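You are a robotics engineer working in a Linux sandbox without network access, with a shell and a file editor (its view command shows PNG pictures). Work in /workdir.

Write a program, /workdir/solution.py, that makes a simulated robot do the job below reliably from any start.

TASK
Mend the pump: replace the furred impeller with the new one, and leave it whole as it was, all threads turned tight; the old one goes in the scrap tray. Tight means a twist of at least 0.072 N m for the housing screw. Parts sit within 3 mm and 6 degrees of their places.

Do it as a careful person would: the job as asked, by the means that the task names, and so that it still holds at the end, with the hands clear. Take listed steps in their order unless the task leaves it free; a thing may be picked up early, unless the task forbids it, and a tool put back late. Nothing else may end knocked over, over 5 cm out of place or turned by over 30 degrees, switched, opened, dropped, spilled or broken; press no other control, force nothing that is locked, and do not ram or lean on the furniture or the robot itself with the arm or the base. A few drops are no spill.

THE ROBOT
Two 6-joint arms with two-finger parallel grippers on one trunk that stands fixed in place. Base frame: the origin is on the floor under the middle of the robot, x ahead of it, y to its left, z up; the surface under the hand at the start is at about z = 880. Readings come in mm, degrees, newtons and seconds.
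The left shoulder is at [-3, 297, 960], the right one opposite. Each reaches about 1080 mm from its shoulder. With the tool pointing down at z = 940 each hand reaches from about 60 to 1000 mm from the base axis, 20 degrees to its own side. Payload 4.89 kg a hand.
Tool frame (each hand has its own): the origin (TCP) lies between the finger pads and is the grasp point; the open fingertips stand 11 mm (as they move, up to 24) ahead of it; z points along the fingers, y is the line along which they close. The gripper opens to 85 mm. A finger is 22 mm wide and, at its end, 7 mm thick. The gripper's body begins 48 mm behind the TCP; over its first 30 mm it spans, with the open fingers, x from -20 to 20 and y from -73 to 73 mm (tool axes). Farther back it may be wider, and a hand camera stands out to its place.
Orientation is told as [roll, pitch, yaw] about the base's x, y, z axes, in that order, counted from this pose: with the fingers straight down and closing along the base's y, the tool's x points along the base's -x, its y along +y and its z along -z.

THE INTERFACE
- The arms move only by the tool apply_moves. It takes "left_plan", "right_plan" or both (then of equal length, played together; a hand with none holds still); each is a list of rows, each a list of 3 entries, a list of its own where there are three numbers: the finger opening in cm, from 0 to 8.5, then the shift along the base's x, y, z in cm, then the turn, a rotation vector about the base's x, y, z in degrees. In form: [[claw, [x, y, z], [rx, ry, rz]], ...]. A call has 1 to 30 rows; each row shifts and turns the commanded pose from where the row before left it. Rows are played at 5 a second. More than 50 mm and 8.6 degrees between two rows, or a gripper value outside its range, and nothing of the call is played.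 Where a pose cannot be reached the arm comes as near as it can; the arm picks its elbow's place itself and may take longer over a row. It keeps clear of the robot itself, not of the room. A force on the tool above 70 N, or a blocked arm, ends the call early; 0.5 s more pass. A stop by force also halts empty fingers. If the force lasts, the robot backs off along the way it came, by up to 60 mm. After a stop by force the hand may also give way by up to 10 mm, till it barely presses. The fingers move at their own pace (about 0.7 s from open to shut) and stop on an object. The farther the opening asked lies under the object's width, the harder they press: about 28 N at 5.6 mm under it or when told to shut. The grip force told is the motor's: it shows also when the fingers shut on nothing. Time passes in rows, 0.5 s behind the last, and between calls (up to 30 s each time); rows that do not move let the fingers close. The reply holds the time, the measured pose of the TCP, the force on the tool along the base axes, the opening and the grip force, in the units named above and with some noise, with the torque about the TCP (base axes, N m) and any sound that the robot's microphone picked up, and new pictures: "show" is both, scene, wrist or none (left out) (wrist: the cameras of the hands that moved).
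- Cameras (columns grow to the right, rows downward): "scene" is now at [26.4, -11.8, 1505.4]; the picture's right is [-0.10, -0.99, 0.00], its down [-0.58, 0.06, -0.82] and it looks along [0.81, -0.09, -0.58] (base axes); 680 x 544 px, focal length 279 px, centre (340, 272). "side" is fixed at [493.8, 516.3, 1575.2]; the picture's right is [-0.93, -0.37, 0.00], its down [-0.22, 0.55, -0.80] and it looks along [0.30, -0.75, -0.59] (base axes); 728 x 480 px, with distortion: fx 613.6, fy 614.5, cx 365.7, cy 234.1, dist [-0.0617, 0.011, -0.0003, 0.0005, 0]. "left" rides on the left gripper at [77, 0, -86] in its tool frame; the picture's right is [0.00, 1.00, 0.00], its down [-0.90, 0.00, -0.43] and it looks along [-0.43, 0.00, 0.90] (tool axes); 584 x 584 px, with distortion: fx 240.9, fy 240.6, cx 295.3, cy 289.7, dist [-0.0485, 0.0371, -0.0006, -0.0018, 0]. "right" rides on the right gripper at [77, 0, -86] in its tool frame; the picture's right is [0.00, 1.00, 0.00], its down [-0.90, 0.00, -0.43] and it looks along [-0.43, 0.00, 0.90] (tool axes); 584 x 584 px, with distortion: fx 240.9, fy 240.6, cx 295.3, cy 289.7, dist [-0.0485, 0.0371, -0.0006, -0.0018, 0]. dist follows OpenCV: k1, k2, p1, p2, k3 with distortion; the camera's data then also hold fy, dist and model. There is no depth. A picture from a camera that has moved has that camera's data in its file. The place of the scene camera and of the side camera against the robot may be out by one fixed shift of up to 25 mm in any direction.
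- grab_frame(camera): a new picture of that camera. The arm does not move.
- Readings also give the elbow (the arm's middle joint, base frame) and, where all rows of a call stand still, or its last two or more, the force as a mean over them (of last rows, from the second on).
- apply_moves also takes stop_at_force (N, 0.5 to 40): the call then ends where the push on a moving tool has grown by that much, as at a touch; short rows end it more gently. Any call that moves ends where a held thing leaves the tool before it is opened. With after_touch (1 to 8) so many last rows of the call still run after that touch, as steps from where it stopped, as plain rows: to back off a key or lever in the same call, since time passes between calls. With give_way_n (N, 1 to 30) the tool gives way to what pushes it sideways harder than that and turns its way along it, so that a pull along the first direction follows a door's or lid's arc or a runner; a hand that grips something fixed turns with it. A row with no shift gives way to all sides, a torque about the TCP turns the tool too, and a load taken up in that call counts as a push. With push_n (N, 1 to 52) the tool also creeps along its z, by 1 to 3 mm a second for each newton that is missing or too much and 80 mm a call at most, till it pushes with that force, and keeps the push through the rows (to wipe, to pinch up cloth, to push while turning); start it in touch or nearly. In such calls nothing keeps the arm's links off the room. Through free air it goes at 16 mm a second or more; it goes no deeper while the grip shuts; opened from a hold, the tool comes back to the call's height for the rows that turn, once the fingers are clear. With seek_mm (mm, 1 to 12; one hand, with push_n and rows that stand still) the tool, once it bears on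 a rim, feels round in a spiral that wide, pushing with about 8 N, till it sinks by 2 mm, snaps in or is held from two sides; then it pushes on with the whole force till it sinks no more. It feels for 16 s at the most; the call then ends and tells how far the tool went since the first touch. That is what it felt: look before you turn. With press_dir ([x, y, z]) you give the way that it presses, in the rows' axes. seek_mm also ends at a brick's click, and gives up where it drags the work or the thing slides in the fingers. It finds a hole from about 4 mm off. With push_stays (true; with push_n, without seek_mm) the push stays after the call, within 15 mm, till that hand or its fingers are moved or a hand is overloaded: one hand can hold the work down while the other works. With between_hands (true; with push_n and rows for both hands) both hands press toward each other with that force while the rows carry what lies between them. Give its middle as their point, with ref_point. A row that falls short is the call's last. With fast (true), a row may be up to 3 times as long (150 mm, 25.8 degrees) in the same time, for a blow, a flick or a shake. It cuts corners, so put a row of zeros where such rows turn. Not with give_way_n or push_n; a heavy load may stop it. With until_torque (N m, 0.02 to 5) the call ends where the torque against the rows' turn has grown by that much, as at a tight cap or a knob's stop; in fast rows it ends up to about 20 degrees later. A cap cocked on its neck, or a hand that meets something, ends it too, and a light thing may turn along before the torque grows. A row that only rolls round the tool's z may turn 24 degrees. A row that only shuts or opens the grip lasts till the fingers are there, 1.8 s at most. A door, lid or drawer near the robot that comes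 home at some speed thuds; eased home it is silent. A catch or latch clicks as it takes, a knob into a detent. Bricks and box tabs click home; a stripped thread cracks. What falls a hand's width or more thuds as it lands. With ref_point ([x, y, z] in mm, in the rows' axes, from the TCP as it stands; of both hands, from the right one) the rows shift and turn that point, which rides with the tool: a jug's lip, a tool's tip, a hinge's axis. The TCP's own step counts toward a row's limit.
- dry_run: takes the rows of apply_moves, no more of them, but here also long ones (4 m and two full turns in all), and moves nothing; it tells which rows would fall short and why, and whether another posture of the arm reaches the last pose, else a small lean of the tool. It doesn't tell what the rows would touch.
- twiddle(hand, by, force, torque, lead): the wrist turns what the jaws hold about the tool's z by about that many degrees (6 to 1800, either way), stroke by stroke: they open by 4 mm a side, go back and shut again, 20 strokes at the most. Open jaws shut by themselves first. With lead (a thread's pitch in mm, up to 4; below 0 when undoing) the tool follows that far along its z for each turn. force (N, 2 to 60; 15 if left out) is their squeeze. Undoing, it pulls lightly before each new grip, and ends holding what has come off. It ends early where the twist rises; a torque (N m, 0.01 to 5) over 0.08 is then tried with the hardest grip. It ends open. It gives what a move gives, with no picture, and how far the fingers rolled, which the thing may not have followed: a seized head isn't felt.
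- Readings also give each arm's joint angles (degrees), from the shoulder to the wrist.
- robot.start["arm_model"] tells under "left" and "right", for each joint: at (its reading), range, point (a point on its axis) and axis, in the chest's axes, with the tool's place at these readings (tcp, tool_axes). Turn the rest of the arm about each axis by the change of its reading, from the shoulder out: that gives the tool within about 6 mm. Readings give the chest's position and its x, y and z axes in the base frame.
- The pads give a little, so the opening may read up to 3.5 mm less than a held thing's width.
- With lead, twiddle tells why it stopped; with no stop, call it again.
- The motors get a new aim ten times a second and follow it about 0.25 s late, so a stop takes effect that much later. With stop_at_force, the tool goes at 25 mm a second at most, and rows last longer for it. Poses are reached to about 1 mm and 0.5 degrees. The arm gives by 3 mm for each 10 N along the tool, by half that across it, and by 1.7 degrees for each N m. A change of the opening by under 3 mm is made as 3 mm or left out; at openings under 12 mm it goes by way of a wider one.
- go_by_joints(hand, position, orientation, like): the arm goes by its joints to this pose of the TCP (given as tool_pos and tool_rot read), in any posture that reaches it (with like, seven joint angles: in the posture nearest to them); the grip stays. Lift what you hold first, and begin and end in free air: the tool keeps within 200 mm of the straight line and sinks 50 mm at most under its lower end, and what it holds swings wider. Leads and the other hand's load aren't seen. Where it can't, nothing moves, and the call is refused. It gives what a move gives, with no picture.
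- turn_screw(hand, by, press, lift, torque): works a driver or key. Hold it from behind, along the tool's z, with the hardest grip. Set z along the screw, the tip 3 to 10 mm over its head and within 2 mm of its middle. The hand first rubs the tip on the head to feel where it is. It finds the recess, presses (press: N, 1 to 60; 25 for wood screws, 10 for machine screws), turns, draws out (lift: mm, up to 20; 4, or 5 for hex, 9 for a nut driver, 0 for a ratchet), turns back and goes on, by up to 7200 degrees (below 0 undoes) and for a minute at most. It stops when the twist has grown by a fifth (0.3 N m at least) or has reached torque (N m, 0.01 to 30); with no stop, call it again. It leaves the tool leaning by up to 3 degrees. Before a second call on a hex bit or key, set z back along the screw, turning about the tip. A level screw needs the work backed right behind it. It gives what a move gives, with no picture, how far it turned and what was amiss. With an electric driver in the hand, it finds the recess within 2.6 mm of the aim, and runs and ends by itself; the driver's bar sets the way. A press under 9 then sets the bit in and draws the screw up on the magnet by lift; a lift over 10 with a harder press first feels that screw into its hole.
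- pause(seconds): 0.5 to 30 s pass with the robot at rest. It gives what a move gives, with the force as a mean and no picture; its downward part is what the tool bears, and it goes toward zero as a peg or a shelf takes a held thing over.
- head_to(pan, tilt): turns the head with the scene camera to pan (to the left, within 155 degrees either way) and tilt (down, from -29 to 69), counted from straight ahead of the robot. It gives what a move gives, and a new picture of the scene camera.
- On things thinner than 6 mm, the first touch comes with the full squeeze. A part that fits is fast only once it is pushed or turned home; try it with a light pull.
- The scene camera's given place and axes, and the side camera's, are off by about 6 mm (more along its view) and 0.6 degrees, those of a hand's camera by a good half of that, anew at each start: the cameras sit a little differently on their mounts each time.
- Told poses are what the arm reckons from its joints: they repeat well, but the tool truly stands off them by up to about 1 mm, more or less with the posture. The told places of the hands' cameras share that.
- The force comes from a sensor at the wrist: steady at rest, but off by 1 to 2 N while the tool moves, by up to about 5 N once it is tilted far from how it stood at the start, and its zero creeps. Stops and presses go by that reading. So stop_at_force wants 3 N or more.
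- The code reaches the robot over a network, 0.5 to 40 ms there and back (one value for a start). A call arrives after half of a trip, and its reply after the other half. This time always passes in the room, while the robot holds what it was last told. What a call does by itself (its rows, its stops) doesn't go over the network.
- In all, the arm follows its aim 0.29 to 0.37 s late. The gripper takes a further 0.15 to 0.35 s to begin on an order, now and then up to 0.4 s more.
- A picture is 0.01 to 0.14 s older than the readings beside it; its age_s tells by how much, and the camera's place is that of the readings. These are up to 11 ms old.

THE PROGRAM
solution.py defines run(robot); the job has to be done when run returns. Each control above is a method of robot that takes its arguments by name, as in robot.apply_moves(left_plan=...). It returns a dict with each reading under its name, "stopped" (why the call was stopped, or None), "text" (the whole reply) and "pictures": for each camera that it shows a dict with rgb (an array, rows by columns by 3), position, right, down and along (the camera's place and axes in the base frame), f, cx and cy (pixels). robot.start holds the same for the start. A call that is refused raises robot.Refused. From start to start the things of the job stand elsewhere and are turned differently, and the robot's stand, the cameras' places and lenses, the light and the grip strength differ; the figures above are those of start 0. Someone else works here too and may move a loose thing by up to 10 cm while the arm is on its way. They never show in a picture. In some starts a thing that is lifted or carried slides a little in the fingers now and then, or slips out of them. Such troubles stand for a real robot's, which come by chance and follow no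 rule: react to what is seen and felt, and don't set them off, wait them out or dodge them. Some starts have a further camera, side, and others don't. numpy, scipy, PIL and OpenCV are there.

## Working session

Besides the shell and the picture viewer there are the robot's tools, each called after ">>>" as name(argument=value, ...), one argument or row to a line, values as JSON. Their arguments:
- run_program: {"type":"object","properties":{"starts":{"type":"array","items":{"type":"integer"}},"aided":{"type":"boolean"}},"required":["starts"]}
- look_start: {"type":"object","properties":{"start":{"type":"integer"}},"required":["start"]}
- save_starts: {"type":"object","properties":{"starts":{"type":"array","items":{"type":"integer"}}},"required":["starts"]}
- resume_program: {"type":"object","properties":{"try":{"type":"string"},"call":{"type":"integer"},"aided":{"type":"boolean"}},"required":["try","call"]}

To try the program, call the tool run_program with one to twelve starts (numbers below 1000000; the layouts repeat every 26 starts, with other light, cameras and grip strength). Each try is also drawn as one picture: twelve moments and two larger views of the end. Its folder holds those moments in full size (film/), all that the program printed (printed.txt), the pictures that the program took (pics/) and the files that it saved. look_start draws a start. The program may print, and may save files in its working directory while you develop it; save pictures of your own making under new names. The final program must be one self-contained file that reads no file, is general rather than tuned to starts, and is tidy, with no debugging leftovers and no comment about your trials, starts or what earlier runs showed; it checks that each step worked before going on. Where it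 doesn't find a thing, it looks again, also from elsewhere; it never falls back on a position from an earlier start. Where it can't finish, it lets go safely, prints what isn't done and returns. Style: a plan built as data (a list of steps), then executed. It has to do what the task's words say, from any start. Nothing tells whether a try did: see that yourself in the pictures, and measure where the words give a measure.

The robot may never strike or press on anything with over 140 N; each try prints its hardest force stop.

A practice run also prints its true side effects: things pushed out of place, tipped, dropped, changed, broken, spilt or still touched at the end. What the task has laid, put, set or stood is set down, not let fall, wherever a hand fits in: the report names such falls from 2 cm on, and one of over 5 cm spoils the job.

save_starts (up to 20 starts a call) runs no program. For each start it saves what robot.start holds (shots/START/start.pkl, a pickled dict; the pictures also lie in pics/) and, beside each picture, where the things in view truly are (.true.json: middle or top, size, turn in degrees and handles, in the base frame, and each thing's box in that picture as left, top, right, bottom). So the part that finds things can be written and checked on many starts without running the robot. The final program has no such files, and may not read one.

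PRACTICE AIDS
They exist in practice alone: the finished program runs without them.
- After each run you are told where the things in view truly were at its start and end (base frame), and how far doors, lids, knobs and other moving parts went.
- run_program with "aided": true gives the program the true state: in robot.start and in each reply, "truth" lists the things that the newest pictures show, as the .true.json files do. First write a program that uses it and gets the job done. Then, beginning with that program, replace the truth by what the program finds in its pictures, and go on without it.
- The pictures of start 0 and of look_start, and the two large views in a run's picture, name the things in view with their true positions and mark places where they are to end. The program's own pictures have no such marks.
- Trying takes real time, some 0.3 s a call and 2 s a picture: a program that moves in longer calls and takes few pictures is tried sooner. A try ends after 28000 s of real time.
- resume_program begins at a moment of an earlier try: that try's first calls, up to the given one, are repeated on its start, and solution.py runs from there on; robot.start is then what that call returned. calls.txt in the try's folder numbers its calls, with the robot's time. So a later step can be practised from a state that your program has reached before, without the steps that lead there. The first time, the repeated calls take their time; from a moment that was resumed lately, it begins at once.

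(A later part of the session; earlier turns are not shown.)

>>> run_program(
  starts=[248,249,250,251,252,253,254,255,256,257,258,259],
  aided=false,
)

```text
start 248: the program ran to its end; ended at 1149 s after 540 calls; force stops 0; side effects: none; picture: runs/063_start248/film.png
truly, at the start (base frame, mm): new impeller middle [746.0, -79.0, 903.0], turned -141.0 degrees; pump housing middle [786.0, 30.0, 998.0], turned -90.0 degrees; housing screw middle [795.0, 78.0, 957.0], turned -90.0 degrees; housing screw middle [795.0, -18.0, 957.0], turned -90.0 degrees; drainpump scrap top [805.0, 220.0, 894.0], turned -90.0 degrees; scrap tray middle [805.0, 220.0, 904.0], turned -90.0 degrees; pump motor middle [795.0, 30.0, 934.0], turned -90.0 degrees; drain pump job board middle [805.0, 30.0, 893.0], turned -90.0 degrees
truly, at the end (base frame, mm): new impeller middle [796.0, 31.0, 969.0], turned -89.0 degrees; pump housing middle [787.0, 31.0, 998.0], turned -90.0 degrees; housing screw middle [796.0, -18.0, 957.0], turned 91.0 degrees; furred impeller middle [805.0, 220.0, 907.0], turned -65.0 degrees; drainpump scrap top [805.0, 220.0, 894.0], turned -90.0 degrees; scrap tray middle [805.0, 220.0, 904.0], turned -90.0 degrees; cross screwdriver middle [857.0, -144.0, 905.0], turned -91.0 degrees; washed stamp middle [950.0, -310.0, 915.0], turned -90.0 degrees
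truly, parts that move: ticket printer power switch turns from 0 (shut) to 24 (open) degrees: -0 at the start, -0 to -0 on the way, -0 at the end; ticket printer print key slides from 0 (shut) to 3 (open) mm: -0 at the start, -0 to -0 on the way, -0 at the end; ticket printer lid turns from 0 (shut) to 95 (open) degrees: -0 at the start, -0 to -0 on the way, -0 at the end; tickets drawer slides from 0 (shut) to 390 (open) mm: 0 at the start, 0 to 0 on the way, 0 at the end
Done: the pump has its new impeller and both screws are tight.

start 249: the program ran to its end; ended at 1247 s after 590 calls; force stops 0; side effects: none; picture: runs/063_start249/film.png
truly, at the start (base frame, mm): new impeller middle [775.0, -150.0, 903.0], turned -90.0 degrees; strainer middle [795.0, -20.0, 981.0], turned -90.0 degrees; pump housing middle [786.0, -20.0, 998.0], turned -90.0 degrees; housing screw middle [795.0, 28.0, 957.0], turned -90.0 degrees; drainpump scrap top [805.0, 170.0, 894.0], turned -90.0 degrees
truly, at the end (base frame, mm): new impeller middle [796.0, -20.0, 969.0], turned -91.0 degrees; strainer middle [795.0, -20.0, 981.0], turned -90.0 degrees; pump housing middle [786.0, -20.0, 998.0], turned -90.0 degrees; housing screw middle [796.0, 28.0, 957.0], turned 153.0 degrees; housing screw middle [795.0, -68.0, 957.0], turned 136.0 degrees; furred impeller middle [807.0, 168.0, 907.0], turned -60.0 degrees; drainpump scrap top [805.0, 170.0, 894.0], turned -90.0 degrees; scrap tray middle [805.0, 170.0, 904.0], turned -90.0 degrees; cross screwdriver middle [857.0, -194.0, 905.0], turned -91.0 degrees; washed stamp middle [950.0, -360.0, 915.0], turned -90.0 degrees
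truly, parts that move: ticket printer power switch turns from 0 (shut) to 24 (open) degrees: -0 at the start, -0 to -0 on the way, -0 at the end; ticket printer print key slides from 0 (shut) to 3 (open) mm: -0 at the start, -0 to -0 on the way, -0 at the end; ticket printer lid turns from 0 (shut) to 95 (open) degrees: -0 at the start, -0 to -0 on the way, -0 at the end; tickets drawer slides from 0 (shut) to 390 (open) mm: 0 at the start, 0 to 0 on the way, 0 at the end
Done: the pump has its new impeller and both screws are tight.

start 250: the program ran to its end; ended at 853 s after 415 calls; force stops 0; side effects: none; picture: runs/063_start250/film.png
truly, at the start (base frame, mm): new impeller middle [712.0, -97.0, 901.0], turned 9.0 degrees; pump housing middle [786.0, 30.0, 998.0], turned -90.0 degrees; housing screw middle [795.0, 78.0, 957.0], turned -90.0 degrees; housing screw middle [795.0, -18.0, 957.0], turned -90.0 degrees; drainpump scrap top [793.0, 168.0, 894.0], turned -96.0 degrees; pump motor middle [795.0, 30.0, 934.0], turned -90.0 degrees; cross screwdriver middle [855.0, -145.0, 905.0], turned -90.0 degrees
truly, at the end (base frame, mm): new impeller middle [795.0, 30.0, 969.0], turned 31.0 degrees; pump housing middle [786.0, 30.0, 998.0], turned -90.0 degrees; housing screw middle [795.0, 78.0, 962.0], turned 127.0 degrees; housing screw middle [795.0, -18.0, 962.0], turned 115.0 degrees; furred impeller middle [793.0, 168.0, 907.0], turned -67.0 degrees; drainpump scrap top [793.0, 168.0, 894.0], turned -96.0 degrees; scrap tray middle [793.0, 168.0, 904.0], turned -96.0 degrees; cross screwdriver middle [814.0, -154.0, 898.0], turned -72.0 degrees; washed stamp middle [950.0, -310.0, 915.0], turned -90.0 degrees
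truly, parts that move: ticket printer power switch turns from 0 (shut) to 24 (open) degrees: -0 at the start, -0 to -0 on the way, -0 at the end; ticket printer print key slides from 0 (shut) to 3 (open) mm: -0 at the start, -0 to -0 on the way, -0 at the end; ticket printer lid turns from 0 (shut) to 95 (open) degrees: -0 at the start, -0 to -0 on the way, -0 at the end; tickets drawer slides from 0 (shut) to 390 (open) mm: 0 at the start, 0 to 0 on the way, 0 at the end
Trying to tighten the left screw: the screwdriver has slipped out of the right hand.
Trying to tighten the left screw: no hand can get at the screwdriver.
Trying to tighten the left screw: no hand can get at the screwdriver.
Trying to tighten the left screw: no hand can get at the screwdriver.
Trying to tighten the left screw: no hand can get at the screwdriver.
Not done: tighten the left screw; tighten the right screw; put the screwdriver back; clear the hands.

start 251: the program ran to its end; ended at 1279 s after 604 calls; force stops 0; side effects: none; picture: runs/063_start251/film.png
truly, at the start (base frame, mm): new impeller middle [737.0, -286.0, 903.0], turned -107.0 degrees; pump housing middle [786.0, -120.0, 998.0], turned -90.0 degrees; housing screw middle [795.0, -72.0, 957.0], turned -90.0 degrees; drainpump scrap top [805.0, 70.0, 894.0], turned -90.0 degrees
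truly, at the end (base frame, mm): new impeller middle [794.0, -120.0, 969.0], turned -89.0 degrees; pump housing middle [785.0, -120.0, 998.0], turned -90.0 degrees; housing screw middle [795.0, -72.0, 957.0], turned 125.0 degrees; furred impeller middle [804.0, 70.0, 907.0], turned -60.0 degrees; drainpump scrap top [805.0, 70.0, 894.0], turned -90.0 degrees; cross screwdriver middle [853.0, -293.0, 905.0], turned -91.0 degrees; pump motor middle [795.0, -120.0, 934.0], turned -90.0 degrees; drain pump job board middle [805.0, -120.0, 893.0], turned -90.0 degrees; washed stamp middle [950.0, -460.0, 915.0], turned -90.0 degrees
truly, parts that move: ticket printer power switch turns from 0 (shut) to 24 (open) degrees: -0 at the start, -0 to -0 on the way, -0 at the end; ticket printer print key slides from 0 (shut) to 3 (open) mm: -0 at the start, -0 to -0 on the way, -0 at the end; ticket printer lid turns from 0 (shut) to 95 (open) degrees: -0 at the start, -0 to -0 on the way, -0 at the end; tickets drawer slides from 0 (shut) to 390 (open) mm: 0 at the start, 0 to 0 on the way, 0 at the end
Trying to undo the left screw: the screwdriver has slipped out of the right hand.
Done: the pump has its new impeller and both screws are tight.

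start 252: the program ran to its end; ended at 306 s after 143 calls; force stops 0; side effects: drainpump driver is still touched; picture: runs/063_start252/film.png
truly, at the start (base frame, mm): new impeller middle [751.0, -79.0, 903.0], turned -169.0 degrees; strainer middle [795.0, 30.0, 981.0], turned -90.0 degrees; pump housing middle [786.0, 30.0, 998.0], turned -90.0 degrees; housing screw middle [795.0, 78.0, 957.0], turned -90.0 degrees; housing screw middle [795.0, -18.0, 957.0], turned -90.0 degrees; furred impeller middle [795.0, 30.0, 969.0], turned -90.0 degrees; drainpump scrap top [805.0, 220.0, 894.0], turned -90.0 degrees; cross screwdriver middle [855.0, -145.0, 905.0], turned -90.0 degrees; scrap tray middle [805.0, 220.0, 904.0], turned -90.0 degrees; pump motor middle [795.0, 30.0, 934.0], turned -90.0 degrees
truly, at the end (base frame, mm): new impeller middle [751.0, -79.0, 903.0], turned -169.0 degrees; strainer middle [795.0, 30.0, 981.0], turned -90.0 degrees; pump housing middle [786.0, 30.0, 998.0], turned -90.0 degrees; housing screw middle [795.0, 78.0, 962.0], turned 136.0 degrees; housing screw middle [795.0, -18.0, 957.0], turned -83.0 degrees; furred impeller middle [795.0, 30.0, 969.0], turned -90.0 degrees; drainpump scrap top [805.0, 220.0, 894.0], turned -90.0 degrees; cross screwdriver middle [753.0, -4.0, 1057.0], turned -82.0 degrees; pump motor middle [795.0, 30.0, 934.0], turned -90.0 degrees; drain pump job board middle [805.0, 30.0, 893.0], turned -90.0 degrees; scrap tray middle [805.0, 220.0, 904.0], turned -90.0 degrees; washed stamp middle [950.0, -310.0, 915.0], turned -90.0 degrees; drain pump leaflet middle [1062.0, 114.0, 1013.0], turned -89.0 degrees; ticket printer power switch middle [1104.0, -250.0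, 944.0], turned to -0.0 degrees (shut 0.0, open 24.0); ticket printer middle [1200.0, -210.0, 935.0], turned -90.0 degrees
truly, parts that move: ticket printer power switch turns from 0 (shut) to 24 (open) degrees: -0 at the start, -0 to -0 on the way, -0 at the end; ticket printer lid turns from 0 (shut) to 95 (open) degrees: -0 at the start, -0 to -0 on the way, -0 at the end; ticket printer print key slides from 0 (shut) to 3 (open) mm: -0 at the start, -0 to -0 on the way, -0 at the end
Trying to undo the right screw: the screwdriver has slid too far in the grip.
Trying to undo the right screw: the right hand has not got hold.
Trying to undo the right screw: the left hand fell short of its goal.
Trying to undo the right screw: the right hand has not got hold.
Trying to undo the right screw: the left hand fell short of its goal.
Not done: undo the right screw; take out the left screw; take out the right screw; take off the housing; take off the strainer; put the furred impeller in the scrap tray; fit the new impeller; fit the strainer; fit the housing; put in the left screw; put in the right screw; tighten the left screw; tighten the right screw; put the screwdriver back; clear the hands.

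start 253: the program ran to its end; ended at 1214 s after 594 calls; force stops 0; side effects: none; picture: runs/063_start253/film.png
truly, at the start (base frame, mm): new impeller middle [775.0, -150.0, 903.0], turned -90.0 degrees; strainer middle [795.0, -20.0, 981.0], turned -90.0 degrees; pump housing middle [786.0, -20.0, 998.0], turned -90.0 degrees; housing screw middle [795.0, 28.0, 957.0], turned -90.0 degrees; housing screw middle [795.0, -68.0, 957.0], turned -90.0 degrees; drainpump scrap top [805.0, 170.0, 894.0], turned -90.0 degrees; scrap tray middle [805.0, 170.0, 904.0], turned -90.0 degrees
truly, at the end (base frame, mm): new impeller middle [794.0, -20.0, 969.0], turned -90.0 degrees; strainer middle [794.0, -20.0, 981.0], turned -90.0 degrees; pump housing middle [785.0, -21.0, 998.0], turned -90.0 degrees; housing screw middle [795.0, 27.0, 957.0], turned 146.0 degrees; housing screw middle [794.0, -69.0, 957.0], turned 137.0 degrees; furred impeller middle [806.0, 168.0, 907.0], turned -61.0 degrees; drainpump scrap top [805.0, 170.0, 894.0], turned -90.0 degrees; scrap tray middle [805.0, 170.0, 904.0], turned -90.0 degrees; cross screwdriver middle [858.0, -195.0, 905.0], turned -90.0 degrees; washed stamp middle [950.0, -360.0, 915.0], turned -90.0 degrees
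truly, parts that move: ticket printer power switch turns from 0 (shut) to 24 (open) degrees: -0 at the start, -0 to -0 on the way, -0 at the end; ticket printer print key slides from 0 (shut) to 3 (open) mm: -0 at the start, -0 to -0 on the way, -0 at the end; ticket printer lid turns from 0 (shut) to 95 (open) degrees: -0 at the start, -0 to -0 on the way, -0 at the end; tickets drawer slides from 0 (shut) to 390 (open) mm: 0 at the start, 0 to 0 on the way, 0 at the end
Done: the pump has its new impeller and both screws are tight.

start 254: the program ran to its end; ended at 1308 s after 618 calls; force stops 0; side effects: none; picture: runs/063_start254/film.png
truly, at the start (base frame, mm): new impeller middle [710.0, -173.0, 901.0], turned -37.0 degrees; pump housing middle [786.0, -20.0, 998.0], turned -90.0 degrees; housing screw middle [795.0, 28.0, 957.0], turned -90.0 degrees; drainpump scrap top [805.0, 170.0, 894.0], turned -90.0 degrees
truly, at the end (base frame, mm): new impeller middle [796.0, -20.0, 969.0], turned -31.0 degrees; pump housing middle [787.0, -20.0, 998.0], turned -90.0 degrees; housing screw middle [795.0, 28.0, 957.0], turned 34.0 degrees; housing screw middle [796.0, -68.0, 957.0], turned 126.0 degrees; furred impeller middle [808.0, 169.0, 907.0], turned -54.0 degrees; drainpump scrap top [805.0, 170.0, 894.0], turned -90.0 degrees; scrap tray middle [805.0, 170.0, 904.0], turned -90.0 degrees; cross screwdriver middle [857.0, -194.0, 905.0], turned -91.0 degrees; washed stamp middle [950.0, -360.0, 915.0], turned -90.0 degrees
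truly, parts that move: ticket printer power switch turns from 0 (shut) to 24 (open) degrees: -0 at the start, -0 to -0 on the way, -0 at the end; ticket printer print key slides from 0 (shut) to 3 (open) mm: -0 at the start, -0 to -0 on the way, -0 at the end; ticket printer lid turns from 0 (shut) to 95 (open) degrees: -0 at the start, -0 to -0 on the way, -0 at the end; tickets drawer slides from 0 (shut) to 390 (open) mm: 0 at the start, 0 to 0 on the way, 0 at the end
Trying to take out the left screw: the screw has slipped out of the left hand.
Trying to fit the housing: the housing has slipped out of the right hand.
Done: the pump has its new impeller and both screws are tight.

start 255: the program ran to its end; ended at 1284 s after 606 calls; force stops 0; side effects: none; picture: runs/063_start255/film.png
truly, at the start (base frame, mm): new impeller middle [775.0, -150.0, 903.0], turned -90.0 degrees; strainer middle [795.0, -20.0, 981.0], turned -90.0 degrees; pump housing middle [786.0, -20.0, 998.0], turned -90.0 degrees; housing screw middle [795.0, 28.0, 957.0], turned -90.0 degrees; drainpump scrap top [787.0, 125.0, 894.0], turned 161.0 degrees; scrap tray middle [787.0, 125.0, 904.0], turned 161.0 degrees
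truly, at the end (base frame, mm): new impeller middle [794.0, -20.0, 969.0], turned -91.0 degrees; strainer middle [794.0, -20.0, 981.0], turned -91.0 degrees; pump housing middle [785.0, -20.0, 998.0], turned -90.0 degrees; housing screw middle [795.0, 28.0, 957.0], turned 144.0 degrees; housing screw middle [794.0, -68.0, 957.0], turned 145.0 degrees; furred impeller middle [786.0, 125.0, 907.0], turned -107.0 degrees; drainpump scrap top [787.0, 125.0, 894.0], turned 161.0 degrees; scrap tray middle [787.0, 125.0, 904.0], turned 161.0 degrees; cross screwdriver middle [855.0, -194.0, 905.0], turned -90.0 degrees; washed stamp middle [950.0, -360.0, 915.0], turned -90.0 degrees
truly, parts that move: ticket printer power switch turns from 0 (shut) to 24 (open) degrees: -0 at the start, -0 to -0 on the way, -0 at the end; ticket printer lid turns from 0 (shut) to 95 (open) degrees: -0 at the start, -0 to -0 on the way, -0 at the end; tickets drawer slides from 0 (shut) to 390 (open) mm: 0 at the start, 0 to 0 on the way, 0 at the end; ticket printer print key slides from 0 (shut) to 3 (open) mm: -0 at the start, -0 to -0 on the way, -0 at the end
Done: the pump has its new impeller and both screws are tight.

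start 256: the program ran to its end; ended at 1070 s after 503 calls; force stops 0; side effects: none; picture: runs/063_start256/film.png
truly, at the start (base frame, mm): new impeller middle [725.0, -50.0, 903.0], turned -90.0 degrees; strainer middle [745.0, 80.0, 981.0], turned -90.0 degrees; pump housing middle [736.0, 80.0, 998.0], turned -90.0 degrees; housing screw middle [745.0, 128.0, 957.0], turned -90.0 degrees; housing screw middle [745.0, 32.0, 957.0], turned -90.0 degrees; drainpump scrap top [755.0, 270.0, 894.0], turned -90.0 degrees; scrap tray middle [755.0, 270.0, 904.0], turned -90.0 degrees; pump motor middle [745.0, 80.0, 934.0], turned -90.0 degrees; drain pump job board middle [755.0, 80.0, 893.0], turned -90.0 degrees
truly, at the end (base frame, mm): new impeller middle [745.0, 79.0, 969.0], turned -91.0 degrees; strainer middle [744.0, 80.0, 981.0], turned -90.0 degrees; pump housing middle [736.0, 79.0, 998.0], turned -90.0 degrees; housing screw middle [745.0, 127.0, 957.0], turned 89.0 degrees; housing screw middle [745.0, 31.0, 957.0], turned 112.0 degrees; furred impeller middle [755.0, 270.0, 907.0], turned -62.0 degrees; drainpump scrap top [755.0, 270.0, 894.0], turned -90.0 degrees; scrap tray middle [755.0, 270.0, 904.0], turned -90.0 degrees; pump motor middle [745.0, 79.0, 934.0], turned -90.0 degrees; washed stamp middle [900.0, -260.0, 915.0], turned -90.0 degrees; drain pump job board middle [755.0, 80.0, 893.0], turned -90.0 degrees; cross screwdriver middle [806.0, -96.0, 905.0], turned -91.0 degrees
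truly, parts that move: ticket printer power switch turns from 0 (shut) to 24 (open) degrees: -0 at the start, -0 to -0 on the way, -0 at the end; ticket printer print key slides from 0 (shut) to 3 (open) mm: -0 at the start, -0 to -0 on the way, -0 at the end; ticket printer lid turns from 0 (shut) to 95 (open) degrees: -0 at the start, -0 to -0 on the way, -0 at the end; tickets drawer slides from 0 (shut) to 390 (open) mm: 0 at the start, 0 to 0 on the way, 0 at the end
Done: the pump has its new impeller and both screws are tight.

start 257: the program ran to its end; ended at 1421 s after 685 calls; force stops 1, the hardest at 70 N; side effects: none; picture: runs/063_start257/film.png
truly, at the start (base frame, mm): new impeller middle [755.0, -219.0, 903.0], turned -124.0 degrees; strainer middle [795.0, -70.0, 981.0], turned -90.0 degrees; pump housing middle [786.0, -70.0, 998.0], turned -90.0 degrees; housing screw middle [795.0, -22.0, 957.0], turned -90.0 degrees; housing screw middle [795.0, -118.0, 957.0], turned -90.0 degrees; furred impeller middle [795.0, -70.0, 969.0], turned -90.0 degrees; drainpump scrap top [805.0, 120.0, 894.0], turned -90.0 degrees; scrap tray middle [805.0, 120.0, 904.0], turned -90.0 degrees; pump motor middle [795.0, -70.0, 934.0], turned -90.0 degrees; cross screwdriver middle [855.0, -245.0, 905.0], turned -90.0 degrees; drain pump job board middle [805.0, -70.0, 893.0], turned -90.0 degrees
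truly, at the end (base frame, mm): new impeller middle [795.0, -73.0, 969.0], turned -88.0 degrees; strainer middle [795.0, -73.0, 981.0], turned -93.0 degrees; pump housing middle [786.0, -74.0, 998.0], turned -90.0 degrees; housing screw middle [795.0, -25.0, 957.0], turned 45.0 degrees; housing screw middle [795.0, -121.0, 957.0], turned 145.0 degrees; furred impeller middle [806.0, 119.0, 907.0], turned -60.0 degrees; drainpump scrap top [805.0, 118.0, 894.0], turned -90.0 degrees; cross screwdriver middle [856.0, -244.0, 905.0], turned -90.0 degrees; scrap tray middle [805.0, 118.0, 904.0], turned -90.0 degrees; pump motor middle [795.0, -73.0, 934.0], turned -90.0 degrees; washed stamp middle [950.0, -410.0, 915.0], turned -90.0 degrees
truly, parts that move: ticket printer power switch turns from 0 (shut) to 24 (open) degrees: -0 at the start, -0 to -0 on the way, -0 at the end; ticket printer print key slides from 0 (shut) to 3 (open) mm: -0 at the start, -0 to -0 on the way, -0 at the end; tickets drawer slides from 0 (shut) to 390 (open) mm: 0 at the start, 0 to 0 on the way, 0 at the end
Trying to put in the left screw: the left hand was stopped on its way: stopped in row 1 (left hand): the force on the tool passed its limit at 70 N (the readings are from after the stop); the commanded pose is now the measured one.
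Done: the pump has its new impeller and both screws are tight.

start 258: the program ran to its end; ended at 1298 s after 601 calls; force stops 0; side effects: none; picture: runs/063_start258/film.png
truly, at the start (base frame, mm): new impeller middle [772.0, -243.0, 903.0], turned 126.0 degrees; pump housing middle [836.0, -120.0, 998.0], turned -90.0 degrees; housing screw middle [845.0, -72.0, 957.0], turned -90.0 degrees; drainpump scrap top [855.0, 70.0, 894.0], turned -90.0 degrees; scrap tray middle [855.0, 70.0, 904.0], turned -90.0 degrees
truly, at the end (base frame, mm): new impeller middle [846.0, -120.0, 969.0], turned 150.0 degrees; pump housing middle [837.0, -120.0, 998.0], turned -89.0 degrees; housing screw middle [845.0, -72.0, 957.0], turned 121.0 degrees; furred impeller middle [859.0, 70.0, 907.0], turned -61.0 degrees; drainpump scrap top [855.0, 70.0, 894.0], turned -90.0 degrees; cross screwdriver middle [906.0, -294.0, 905.0], turned -91.0 degrees; pump motor middle [846.0, -120.0, 934.0], turned -90.0 degrees; drain pump job board middle [855.0, -120.0, 893.0], turned -90.0 degrees
truly, parts that move: ticket printer power switch turns from 0 (shut) to 24 (open) degrees: -0 at the start, -0 to -0 on the way, -0 at the end; ticket printer print key slides from 0 (shut) to 3 (open) mm: -0 at the start, -0 to -0 on the way, -0 at the end; ticket printer lid turns from 0 (shut) to 95 (open) degrees: -0 at the start, -0 to -0 on the way, -0 at the end; tickets drawer slides from 0 (shut) to 390 (open) mm: 0 at the start, 0 to 0 on the way, 0 at the end
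Trying to put the furred impeller in the scrap tray: the furred impeller has moved in the fingers.
Done: the pump has its new impeller and both screws are tight.

start 259: the program ran to its end; ended at 1164 s after 569 calls; force stops 0; side effects: none; picture: runs/063_start259/film.png
truly, at the start (base frame, mm): new impeller middle [690.0, -24.0, 903.0], turned -101.0 degrees; strainer middle [745.0, 80.0, 981.0], turned -90.0 degrees; pump housing middle [736.0, 80.0, 998.0], turned -90.0 degrees; housing screw middle [745.0, 128.0, 957.0], turned -90.0 degrees; drainpump scrap top [755.0, 270.0, 894.0], turned -90.0 degrees; scrap tray middle [755.0, 270.0, 904.0], turned -90.0 degrees; pump motor middle [745.0, 80.0, 934.0], turned -90.0 degrees
truly, at the end (base frame, mm): new impeller middle [745.0, 79.0, 969.0], turned -30.0 degrees; strainer middle [745.0, 80.0, 981.0], turned -90.0 degrees; pump housing middle [736.0, 79.0, 998.0], turned -90.0 degrees; housing screw middle [745.0, 127.0, 957.0], turned 76.0 degrees; housing screw middle [745.0, 31.0, 957.0], turned 116.0 degrees; furred impeller middle [755.0, 270.0, 907.0], turned -61.0 degrees; drainpump scrap top [755.0, 270.0, 894.0], turned -90.0 degrees; scrap tray middle [755.0, 270.0, 904.0], turned -90.0 degrees; pump motor middle [745.0, 79.0, 934.0], turned -90.0 degrees; washed stamp middle [900.0, -260.0, 915.0], turned -90.0 degrees; drain pump job board middle [755.0, 80.0, 893.0], turned -90.0 degrees; cross screwdriver middle [806.0, -95.0, 898.0], turned -92.0 degrees
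truly, parts that move: ticket printer power switch turns from 0 (shut) to 24 (open) degrees: -0 at the start, -0 to -0 on the way, -0 at the end; ticket printer print key slides from 0 (shut) to 3 (open) mm: -0 at the start, -0 to -0 on the way, -0 at the end; ticket printer lid turns from 0 (shut) to 95 (open) degrees: -0 at the start, -0 to -0 on the way, -0 at the end; tickets drawer slides from 0 (shut) to 390 (open) mm: 0 at the start, 0 to 0 on the way, 0 at the end
Trying to tighten the left screw: the screwdriver has slipped out of the right hand.
Done: the pump has its new impeller and both screws are tight.
```

```bash
cd /workdir; ls runs | tail -15; wc -l src/*; tail -60 runs/063_start250/log.txt
```

```text
061_start241
061_start246
062_start237
063_start248
063_start249
063_start250
063_start251
063_start252
063_start253
063_start254
063_start255
063_start256
063_start257
063_start258
063_start259
     7 src/00_doc.py
   102 src/10_geom.py
   284 src/20_vision.py
   323 src/30_shapes.py
   329 src/40_motion.py
   216 src/50_bench.py
   394 src/60_screws.py
   193 src/65_loose.py
   241 src/70_job.py
    36 src/80_run.py
  2125 total
      mid [ 671.56 -126.78  882.8 ]
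      room Grip(yaw=0, lean=0, head=array([-5.5,  0. , 20. ]), width=9.0)
grip t 766.0 right [669.3, -115.8, 904.3] [0.3, 0.1, -78.1] F [-0.1, -0.2, 0.0] T [0.04, -0.01, 0.03] op 8.8 27.8 J 86.4 93.2 
  pic 72 right
      hole [794.64 -18.96 955.17] level fit [0.41 0.88 0.  ]
      pump [ 0.78  1.27 -0.63] 0.77
      mid [752.52 -84.04 975.16]
      sink [805.7  -36.3    5.69] [-0.3  0.   0. ]
      sink [805.8  -36.2    4.29] [-0.1  0.2 -0.3]
      sink [805.8  -36.2    4.39] [ 0.2  0.  -0.3]
      sink [805.6  -36.3    3.69] [0.1 0.2 0.3]
      sink [805.6  -36.3    3.59] [0.1 0.2 2.6]
      flange 0.59
      sink [799.2 -36.3   4. ] [ 0.  -0.2 -0.2]
      sink [798.1 -36.4   3.1] [ 0.5  0.1 -0.6]
      sink [798.1 -36.1   1.8] [ 0.3  0.2 -0.6]
      sink [798.1 -36.3   0.9] [ 0.2  0.3 -0.4]
      sink [798.1 -36.3   1. ] [ 0.3  0.5 -0.2]
      sink [798.2 -36.3   0. ] [-0.3  0.   0. ]
      sink [798.2 -36.2  -1. ] [-0.5  0.   0.3]
      ease 0 True [-0.47 -0.1   1.8 ] [-0.5  0.   0.3] [-0.04 -0.02 -0.06]
      sink [798.6 -35.6   2.6] [0.2 0.2 0.2]
      sink [798.5 -35.5   1.5] [-0.1  0.3  0.4]
      sink [798.4 -35.5   0.6] [-0.3  0.3  0.2]
      sink [798.4 -35.5   0.6] [-0.4  0.3  0.3]
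      sink [798.5 -35.6  -0.5] [-0.8 -0.1  0.6]
      ease 0 True [ 0.3  0.6 -1.4] [-0.8 -0.1  0.6] [-0.08 -0.06 -0.12]
      sink [798.2 -35.6  -0.5] [0.3 0.  0. ]
inserted t 805.3 right [798.2, -35.6, 977.1] [0.1, 78.0, -80.2] F [-0.5, -2.9, 0.7] T [-0.09, -0.08, -0.15] op 8.8 27.6 J 59.4 54.4 
      tip [795.06 -17.2  953.63] -2.1
STEP tighten the left screw t 808.3
  pic 73 right
      fit screwdriver [851.92 -42.59 907.44] 0.4 93.3 share 0.89 colour 1.0
  pic 74 right
      fit screwdriver [852.15 -42.41 906.59] 0.4 92.9 share 0.76 colour 1.0
   STOP right 824.0 stopped in row 10 (right hand): the force on the tool changed by as much as was asked; the commanded pose now lies on the row's line, as far along as 
grip t 826.8 right [848.0, -129.9, 918.9] [-15.1, -3.2, 90.4] F [0.6, -0.6, 1.9] T [0.05, 0.07, 0.03] op 26.5 28.1 J 65.3 -79.0 
   STOP right 829.9 stopped in row 6 (right hand): the held thing left the tool; the commanded pose is now the measured one
TROUBLE the screwdriver has slipped out of the right hand t 829.9
STEP tighten the left screw t 839.9
  pic 75 right
      fit screwdriver [849.57 -48.6  885.01] -1.1 93.2 share 0.07 colour 1.0
      fit screwdriver [783.55 -56.99 906.79] 17.8 93.0 share 0.83 colour 1.0
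      fit screwdriver [870.95  50.2  898.24] 178.4 93.0 share 0.61 colour 1.0
      fit screwdriver [ 806.16 -142.17  900.61] -168.5 93.0 share 0.29 colour 1.0
  pic 76 right
      fit screwdriver [783.7  -56.95 907.13] 17.7 93.0 share 0.84 colour 1.0
TROUBLE no hand can get at the screwdriver t 845.8
STEP tighten the left screw t 845.8
  pic 77 right
      fit screwdriver [783.85 -56.85 907.02] 17.7 93.1 share 0.83 colour 1.0
TROUBLE no hand can get at the screwdriver t 847.2
STEP tighten the left screw t 847.2
  pic 78 right
      fit screwdriver [783.89 -56.77 906.97] 17.6 93.1 share 0.82 colour 1.0
TROUBLE no hand can get at the screwdriver t 848.6
STEP tighten the left screw t 848.6
  pic 79 right
      fit screwdriver [783.66 -56.89 907.32] 17.7 93.0 share 0.82 colour 1.0
TROUBLE no hand can get at the screwdriver t 850.0
```

```bash
cd /workdir; cat src/60_screws.py
```

```text
# ---------------------------------------------------------------------------
# The screwdriver and the screws
# ---------------------------------------------------------------------------

# Where along the driver it is gripped. From behind, the handle's end rests on the gripper's palm.
ON_COLLAR, ON_GRIP, FROM_BEHIND = 86.0, 42.0, 49.3
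WIDTHS = {ON_COLLAR: 27.0, ON_GRIP: 31.5, FROM_BEHIND: 29.0}
ROUND_HANDLE = 46.0  # the opening that passes round the handle
LEFT_ROLL = -60.0  # of the left hand's grip against the right one's, when the driver passes between them
OVER_SCREW, FREE_SCREW, TIGHT_SCREW = 21.0, 12.0, 6.8  # heights of the tip over the motor's face
ROUND_BOWL = ((0, 72, 0), (50, 62, 8), (74, 20, 12))  # the tip's way from one side to the back: x, y, lean
STROKE, PRESS, LIFT = 280.0, 3.3, 6.3
THREAD_STROKES, MOST_STROKES = 9, 24  # a stroke takes a screw three quarters round
TIGHT, SLACK = 0.14, 0.03  # N m


def driver_grip(driver, along, like, depth=6.0):
    """The tool's pose on the driver, near the axes like: from behind, or across it with the camera toward the tip."""
    if along == FROM_BEHIND:
        return Pose(driver(Z * along), swing(like[:, 2], driver.R[:, 2]) @ like)
    return backed(Pose(driver(Z * along), swing(like[:, 0], driver.R[:, 2]) @ like), depth)


def across(direction, like):
    """Tool axes with x along the direction, and z as near to like as that leaves it."""
    y = unit(np.cross(like, direction))
    return np.array([direction, y, np.cross(direction, y)]).T


class Screwing(Bench):
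    def __init__(self, robot):
        super().__init__(robot)
        self.along = None  # where the driver is gripped now
        self.grip_in_doubt = False
        self.driver_home, self.driver_is_home = None, True
        self.screw = self.recess = None  # the screw in work, and the height of the recess in its head
        self.strokes_to_go = dict.fromkeys(SIDES, THREAD_STROKES)  # till the screw on each side is out

    @property
    def holder(self):
        return next((hand for hand in (self.left, self.right) if hand.load is self.driver), None)

    def nearer_hand(self, point):
        return self.right if point[1] < 60 else self.left

    def usual_grip(self, hand):
        """Where a hand must hold the driver across for it to pass into the main hand from behind."""
        return ON_GRIP if hand is self.main else ON_COLLAR

    def grip_for_pick(self, nearer):
        """With which hand, where along it and at what pose the loose driver can be gripped."""
        driver, obstacles = self.driver.pose, self.obstacles(self.driver)
        axis, hands = driver.R[:, 2], (nearer, self.other(nearer))
        for hand, like in (*zip(hands, hands), *zip(hands, hands[::-1])):
            along = self.usual_grip(like)
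            best = across(axis, -Z if axis[2] > -0.7 else turn(Z * hand.arm.bearing(driver.p)) @ X)
            for margin, roll in product(MARGINS, sorted(range(-60, 61, 15), key=abs)):
                tool = driver_grip(driver, along, turn(axis * roll) @ best, 12.5)
                if tool.R[2, 2] < 0.15 and fits_in(tool, WIDTHS[along], ROUND_HANDLE, obstacles, margin) \
                        and hand.arm.reaches(tool, tool.shifted(Z * 20), backed(tool, 30)):
                    return hand, along, tool
        raise Trouble("no hand can get at the screwdriver")

    def pick_driver(self):
        hand = self.nearer_hand(self.driver.pose(self.driver.middle))
        self.park(self.other(hand))
        far = self.locate(self.driver, hand)
        hand, along, tool = self.grip_for_pick(hand)
        self.park(self.other(hand))
        near = hand.look(*self.way_over(hand, hand.arm.drawn_in(backed(tool, 80))), claw=ROUND_HANDLE)
        self.confirm(self.driver, [far, near])
        tr(self.readings, 'screwdriver')  #D
        self.driver_home = self.driver_home or self.driver.pose
        tool = driver_grip(self.driver.pose, along, tool.R, 12.5)
        hand.settle(backed(tool, 40))
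        if hand.feel(tool.p - hand.aim.p, 8) and norm(hand.pose.p - tool.p) > 6:
            raise Trouble("the fingers met something on their way to the screwdriver")
        hand.grip(WIDTHS[along])
        hand.take_up(self.driver, self.driver.pose)
        self.along, self.driver_is_home = along, False
        hand.move(hand.aim.shifted(Z * 20), pace=SLOW)
        rise = self.pump.p[2] + INLET_TOP + 40 - min(hand.aim(hand.held(end))[2] for end in (0 * TIP, TIP))
        hand.move(hand.arm.drawn_in(hand.aim.shifted(Z * rise)), pace=CARRY)

    def carry_driver(self, goal):
        """Take the held driver to a pose of the hand, over the pump if that is in the way."""
        hand = self.holder
        poses, over = (hand.aim, goal), []
        sides = [(pose.p - self.pump.p)[1] for pose in poses]
        if max(sides) > -55 and min(sides) < 55:
            for pose in poses:
                rise = self.pump.p[2] + INLET_TOP + 40 - min(pose(hand.held(end))[2] for end in (0 * TIP, TIP))
                over += [hand.arm.drawn_in(pose.shifted(Z * rise))] if rise > 2 else []
        hand.move(*over, goal, pace=CARRY)

    def measure_driver(self):
        """See how the driver sits in the hand: held across, with both hands' cameras."""
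        hand = self.holder
        if self.along == FROM_BEHIND:
            return hand.follow_load(hand.look())
        views = [hand.look(), self.other(hand).look()]
        best, most = None, 0.3 * SEEN
        for slip in sorted(product(range(-16, 17, 8), (0, 8), range(-25, 26, 5)), key=norm):
            pose, share = fit_pose(views, driver_shape, hand.pose @ slid(hand.held, *slip), vec(4, 4, 4, 3, 3, 0),
                                   self.driver.reaches)
            if share > most + 0.05:
                best, most = pose, share
            if most > SEEN - norm(slip) / 150:
                break
        if not best:
            raise Trouble("the screwdriver is not to be made out in the hand")
        before = hand.held  #D
        hand.held = hand.pose.inverse() @ best
        log('held', hand.name, hand.held.p, hand.held(TIP), 'moved', hand.held(TIP) - before(TIP), most)  #D

    def show_driver(self, along):
        """Hold the driver out to the other hand, low over the board; gives that hand's pose to grip it there."""
        giver, taker, side = self.holder, self.other(self.holder), self.helper.side
        if FROM_BEHIND in (along, self.along):
            axes = {self.helper: pointing(unit(vec(0, -side, -1)), -90 * side),
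                    self.main: pointing(unit(vec(0, side, -1)), 0)}
            place = self.pump.p + vec(-20, 135 * side, 78)
        else:
            axes = {hand: turn(X * -60 * hand.side) @ DOWN for hand in (giver, taker)}
            place = self.pump.p + vec(-20, 135 * side, 130)
        if self.along == FROM_BEHIND:
            self.round_bowl(side)
        giving = Pose(place - axes[giver] @ giver.held(Z * ON_COLLAR), axes[giver])
        if angle_between(giver.aim.R[:, 2], giving.R[:, 2]) > 10 or norm(giver.aim.p - giving.p) > 30:
            self.park(taker)
        self.carry_driver(giving)
        waiting = backed(driver_grip(giving @ giver.held, along, axes[taker]), 105 if along == FROM_BEHIND else 75)
        if along == FROM_BEHIND:
            waiting = waiting.turned(turn(waiting.R[:, 1] * -30), place)
        taker.move(backed(waiting, 75), waiting, claw=54, rest=1)
        self.measure_driver()
        return driver_grip(giver.pose @ giver.held, along, axes[taker])

    def grip_flats(self, hand, closing):
        """Set the palm on the handle's end and grip its two flats; where the opening is too wide, try other rolls.
        Unrolled, the fingers would close along the heading closing in the driver's frame."""
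        giver = self.holder
        if not hand.feel(hand.aim.R[:, 2] * 11, 3.5, 2.0):
            raise Trouble("the palm has not met the screwdriver")
        start, driver = hand.aim, giver.pose @ giver.held
        for miss in (0, 30, -30, 60, -60, 90):
            if miss:
                hand.release(54)
                roll = wrap(90 + miss - closing, 180) - wrap(90 - closing, 180)
                hand.move(start.turned(turn(driver.R[:, 2] * roll), driver.p), rest=1)
            if abs(hand.shut() - WIDTHS[FROM_BEHIND]) < 2.2:
                giver.held = giver.held.nudged(vec(0, 0, 0, 0, 0, miss))
                return
        raise Trouble(f"the {hand.name} hand has not got hold")

    def hand_over(self, along, roll=0.0):
        """The other hand takes the driver. A hand behind it rolls, so that it grips the handle's two flats
        and so that the driver comes back to the board the same way up."""
        giver, taker = self.holder, self.other(self.holder)
        goal = self.show_driver(along)
        driver = giver.pose @ giver.held
        closing = heading(driver.R.T @ goal.R[:, 1])
        if along == FROM_BEHIND:
            goal = backed(goal.turned(turn(driver.R[:, 2] * wrap(90 - closing, 180)), driver.p), 5)
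        elif self.along == FROM_BEHIND:
            giver.move(giver.aim.turned(turn(driver.R[:, 2] * wrap(closing - roll, 180)), driver.p), rest=1)
        log('closing', closing)  #D
        taker.settle(backed(goal, 60))
        if taker.feel(goal.p - taker.aim.p, 8, SLOW):
            raise Trouble("the hand met something on its way to the screwdriver")
        if along == FROM_BEHIND:
            self.grip_flats(taker, closing)
        else:
            taker.grip(WIDTHS[along])
        driver, retreat = giver.pose @ giver.held, 105 if self.along == FROM_BEHIND else 75
        giver.release(54)
        taker.take_up(self.driver, driver)
        log('taken', taker.held.p, taker.held(TIP))  #D
        if along == FROM_BEHIND:
            taker.held.p[2] = -FROM_BEHIND
        self.along, self.grip_in_doubt = along, False
        giver.move(backed(giver.aim, retreat), pace=15)
        giver.move(backed(giver.aim, 70))

    def ready_driver(self):
        """Get the driver into the main hand, from behind."""
        if not self.holder:
            self.pick_driver()
        if self.along == self.usual_grip(self.other(self.holder)):
            self.return_driver()
            self.pick_driver()
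        if self.holder is self.main and (self.along != FROM_BEHIND or self.grip_in_doubt):
            self.hand_over(ON_COLLAR)
        if self.holder is self.helper:
            self.hand_over(FROM_BEHIND)
        self.park(self.helper)

    def return_driver(self):
        if self.driver_is_home:
            return
        if not self.holder:
            self.pick_driver()
        if self.along == FROM_BEHIND:
            self.hand_over(ON_COLLAR, LEFT_ROLL if self.helper is self.left else 0.0)
        if self.holder is self.left:
            self.hand_over(ON_GRIP if self.along == ON_COLLAR else ON_COLLAR)
        hand, home = self.right, self.driver_home
        self.park(self.left)
        roll = heading(home.R.T @ -Z) - heading(hand.held.R[2])
        down = home.nudged(vec(0, 0, 0, 0, 0, roll)) @ hand.held.inverse()
        log('roll', roll)  #D
        self.carry_driver(hand.arm.drawn_in(down.shifted(vec(0, -20, 90))))
        hand.move(down.shifted(Z * 20), pace=15)
        if not hand.feel(-Z * 32, 4, 2.5):
            raise Trouble("the screwdriver has not met the board")
        self.driver.pose = home
        hand.release(ROUND_HANDLE)
        hand.move(backed(hand.aim, 45), pace=SLOW)
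        self.locate(self.driver, hand)
        self.driver_is_home = all(norm((self.driver.pose(end) - home(end))[:2]) < 25 for end in (0 * TIP, TIP))
        if not self.driver_is_home:
            raise Trouble("the screwdriver has not stayed in its place")

    def make_free(self, hand):
        """Put the driver away and clear the other hand out of this one's way."""
        self.return_driver()
        self.park(self.other(hand))

    def driver_at(self, point, least_lean=0.0):
        """The main hand's pose that has the tip at a point of the pump's frame, as upright as the arm reaches."""
        hand, tip = self.main, self.pump(point)
        for lean in np.arange(least_lean, least_lean + 14, 0.25):
            axes = pointing(leaning(hand.arm.bearing(tip), lean)[:, 2], 0)
            pose = Pose(tip - axes @ hand.held(TIP), axes)
            if hand.arm.reaches(pose):
                return pose
        raise Trouble("the screw is out of reach")

    def round_bowl(self, side):
        """Bring the driver to that side of the pump, going round the back, away from the table's edge."""
        if self.tip()[1] * side < 0:
            way = [(x, -y * side, lean) for x, y, lean in ROUND_BOWL]
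            way += [(x, y * side, lean) for x, y, lean in ROUND_BOWL[::-1]]
            self.main.move(*(self.driver_at(vec(x, y, OVER_SCREW + 10), lean) for x, y, lean in way), pace=20)

    def tip(self):
        """The driver's tip in the pump's frame."""
        return self.pump.inverse()(self.main.pose(self.main.held(TIP)))

    def at_tip(self, steps, **options):
        return self.main.about(self.main.held(TIP), steps, **options)

    def tip_to(self, height):
        """Rows that take the aim for the tip to that height."""
        rise = self.pump.p[2] + height - self.main.aim(self.main.held(TIP))[2]
        return [(Z * rise / 2, np.zeros(3))] * 2 + [STILL]

    def rolls(self, angle, most=23.5):
        """Rows that roll the driver. Round a tip that is off the tool's axis they must be shorter."""
        most = min(most, math.degrees(1.4 / max(1.0, norm(self.main.held(TIP)[:2]))))
        count = math.ceil(abs(angle) / max(most, 8.0))
        return [(np.zeros(3), self.main.aim.R[:, 2] * angle / max(1, count))] * count

    def centre_tip(self, rows):
        """Play the rows, see how the driver sits and where the pump has shifted, and centre the tip over the screw."""
        hand = self.main
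        self.at_tip(rows + [STILL] * 2, show="wrist")
        view = hand.view()
        hand.follow_load(view)
        pump, share = fit_pose([view], housing_shape, self.pump, vec(1, 1, 0, 0, 0, 0.5))
        log('      pump', pump.p - self.pump.p, pump.yaw, share, 'tip', self.main.held(TIP))  #D
        if share > SEEN:
            self.housing.pose = self.pump = pump
        if abs(hand.held(Z * (FROM_BEHIND + PADS))[0]) > 6.5:
            raise Slid("the screwdriver has slid too far in the grip")
        for _ in range(3):
            miss = self.pump.R @ (self.screw - self.tip()) * FLAT
            if norm(miss) < 0.6:
                break
            self.at_tip([(miss, np.zeros(3))] + [STILL] * 2)

    def press_tip(self):
        """Press the tip into the screw, feeling for it first if its height is not known."""
        if not self.recess:
            if not self.main.feel(-Z * (self.tip()[2] - 3), 3.5, pace=2.0) or self.tip()[2] < FLANGE_THICK + 1:
                raise ScrewAmiss("the screwdriver's tip has not met the screw")
            log('contact', self.tip())  #D
            self.recess = self.tip()[2] - 1.2
        self.at_tip(self.tip_to(self.recess - PRESS))

    def straighten(self, beyond):
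        """Turn a driver that has slid askew back between the pads, by moving the hand while the screw holds the tip.
        The hand goes somewhat beyond, since the grip springs back."""
        hand = self.main
        self.press_tip()
        off = hand.held(TIP)[0]
        slack = hand.aim.R[:, 0] * math.copysign(beyond, off)
        hand.play([((hand.aim.R[:, 0] * off + slack) / 3, np.zeros(3))] * 3 + [STILL, (-slack, np.zeros(3))])
        st(hand, 'straightened')  #D
        hand.held = slid(hand.held, 0, 0, -math.degrees(off / (hand.held(TIP)[2] - PADS)))

    def wind_back(self, way):
        """Lift the tip, roll back to where a stroke begins, and stand the driver straight over the screw."""
        hand = self.main
        lift = self.tip_to(self.recess + LIFT) if self.recess else self.tip_to(OVER_SCREW)
        self.centre_tip(lift + self.rolls(hand.side * hand.wrist - way * STROKE / 2))
        for beyond in (2.5, 3.5, 4.5):
            if abs(hand.held(TIP)[0]) > 3.5:
                self.straighten(beyond)
                self.centre_tip(self.tip_to(self.recess + LIFT))
        if abs(hand.held(TIP)[0]) > 4.5:
            raise Trouble("the screwdriver does not sit straight in the hand")

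    def stroke(self, rows, **options):
        """Press the tip into the screw and roll; tells whether a torque has ended the stroke.
        The recess's height is forgotten if the tip is not in it."""
        hand = self.main
        zero = hand.force[2]
        self.press_tip()
        stopped = self.at_tip(rows, **options)
        log('  stroke', self.readings['t'], self.tip() - self.screw, hand.force, hand.twist, hand.opening)  #D
        off = self.tip() - self.screw
        seated = norm(off[:2]) < 3 and off[2] > FLANGE_THICK and (stopped or hand.force[2] - zero > 2.5)
        self.recess = self.tip()[2] if seated else None
        return bool(stopped)

    @contextmanager
    def at_screw(self, side):
        """Bring the driver over the screw on that side, and lift it off afterwards."""
        hand = self.main
        self.ready_driver()
        self.screw, self.recess = SCREWS[0] * side, None
        self.round_bowl(side)
        beside = vec(0, ROUND_BOWL[0][1] * side, OVER_SCREW + 10)
        try:
            hand.move(self.driver_at(beside), self.driver_at(self.screw + Z * OVER_SCREW), pace=20)
            self.centre_tip([])
            yield
        finally:
            if hand.load:
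                clear = [(self.pump.R @ vec(-5, 6 * side, 0), np.zeros(3))] * 2
                self.at_tip(self.tip_to(OVER_SCREW) + clear + self.rolls(hand.yaw_of(hand.aim)) + [STILL])
                hand.aim = hand.pose
                hand.move(self.driver_at(beside), pace=20)
            tr(self.robot.grab_frame(camera='scene'), 'housing screw')  #D

    def undo(self, side):
        """Turn a screw out of its thread; it stays standing in its hole."""
        with self.at_screw(side):
            for _ in range(MOST_STROKES):
                self.wind_back(-1)
                if not self.stroke(self.rolls(-STROKE), until_torque=0.3) and self.recess:
                    self.strokes_to_go[side] -= 1
                    if self.strokes_to_go[side] <= 0 and self.recess > FREE_SCREW - 1.5:
                        return
            raise Trouble("the screw does not come up")

    def is_tight(self, zero):
        """Turn on in small steps and feel whether the screw resists enough."""
        self.press_tip()
        for _ in range(10):
            self.at_tip(self.rolls(4) + [STILL] * 3)
            log('   twist', self.main.twist - zero, self.tip(), self.main.force, self.main.opening)  #D
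            if self.main.twist - zero > TIGHT:
                return True
        return False

    def unbind(self, zero):
        """Take the twist off and draw the tip out; bound in the screw, it would lift the pump."""
        hand = self.main
        for _ in range(12):
            if hand.twist - zero < SLACK:
                self.at_tip(self.tip_to(self.recess))
                if not hand.feel(Z * LIFT, 4.5, 2.0):
                    return
                self.press_tip()
            self.at_tip(self.rolls(-3) + [STILL] * 3)
            log('   twist back', self.main.twist - zero, self.tip(), self.main.force, self.main.opening)  #D

    def tighten(self, side):
        with self.at_screw(side):
            for _ in range(MOST_STROKES):
                self.wind_back(1)
                zero = self.main.twist
                far = self.recess and self.recess > TIGHT_SCREW + 1.5
                stopped = self.stroke(self.rolls(STROKE, 23.5 if far else 10), until_torque=0.07)
                if stopped and self.recess:
                    tight = self.is_tight(zero)
                    self.unbind(zero)
                    if tight and self.recess > TIGHT_SCREW + 2:
                        raise Trouble("the screw jams before it is home")
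                    if tight:
                        return
            raise Trouble("the screw does not come tight")
```

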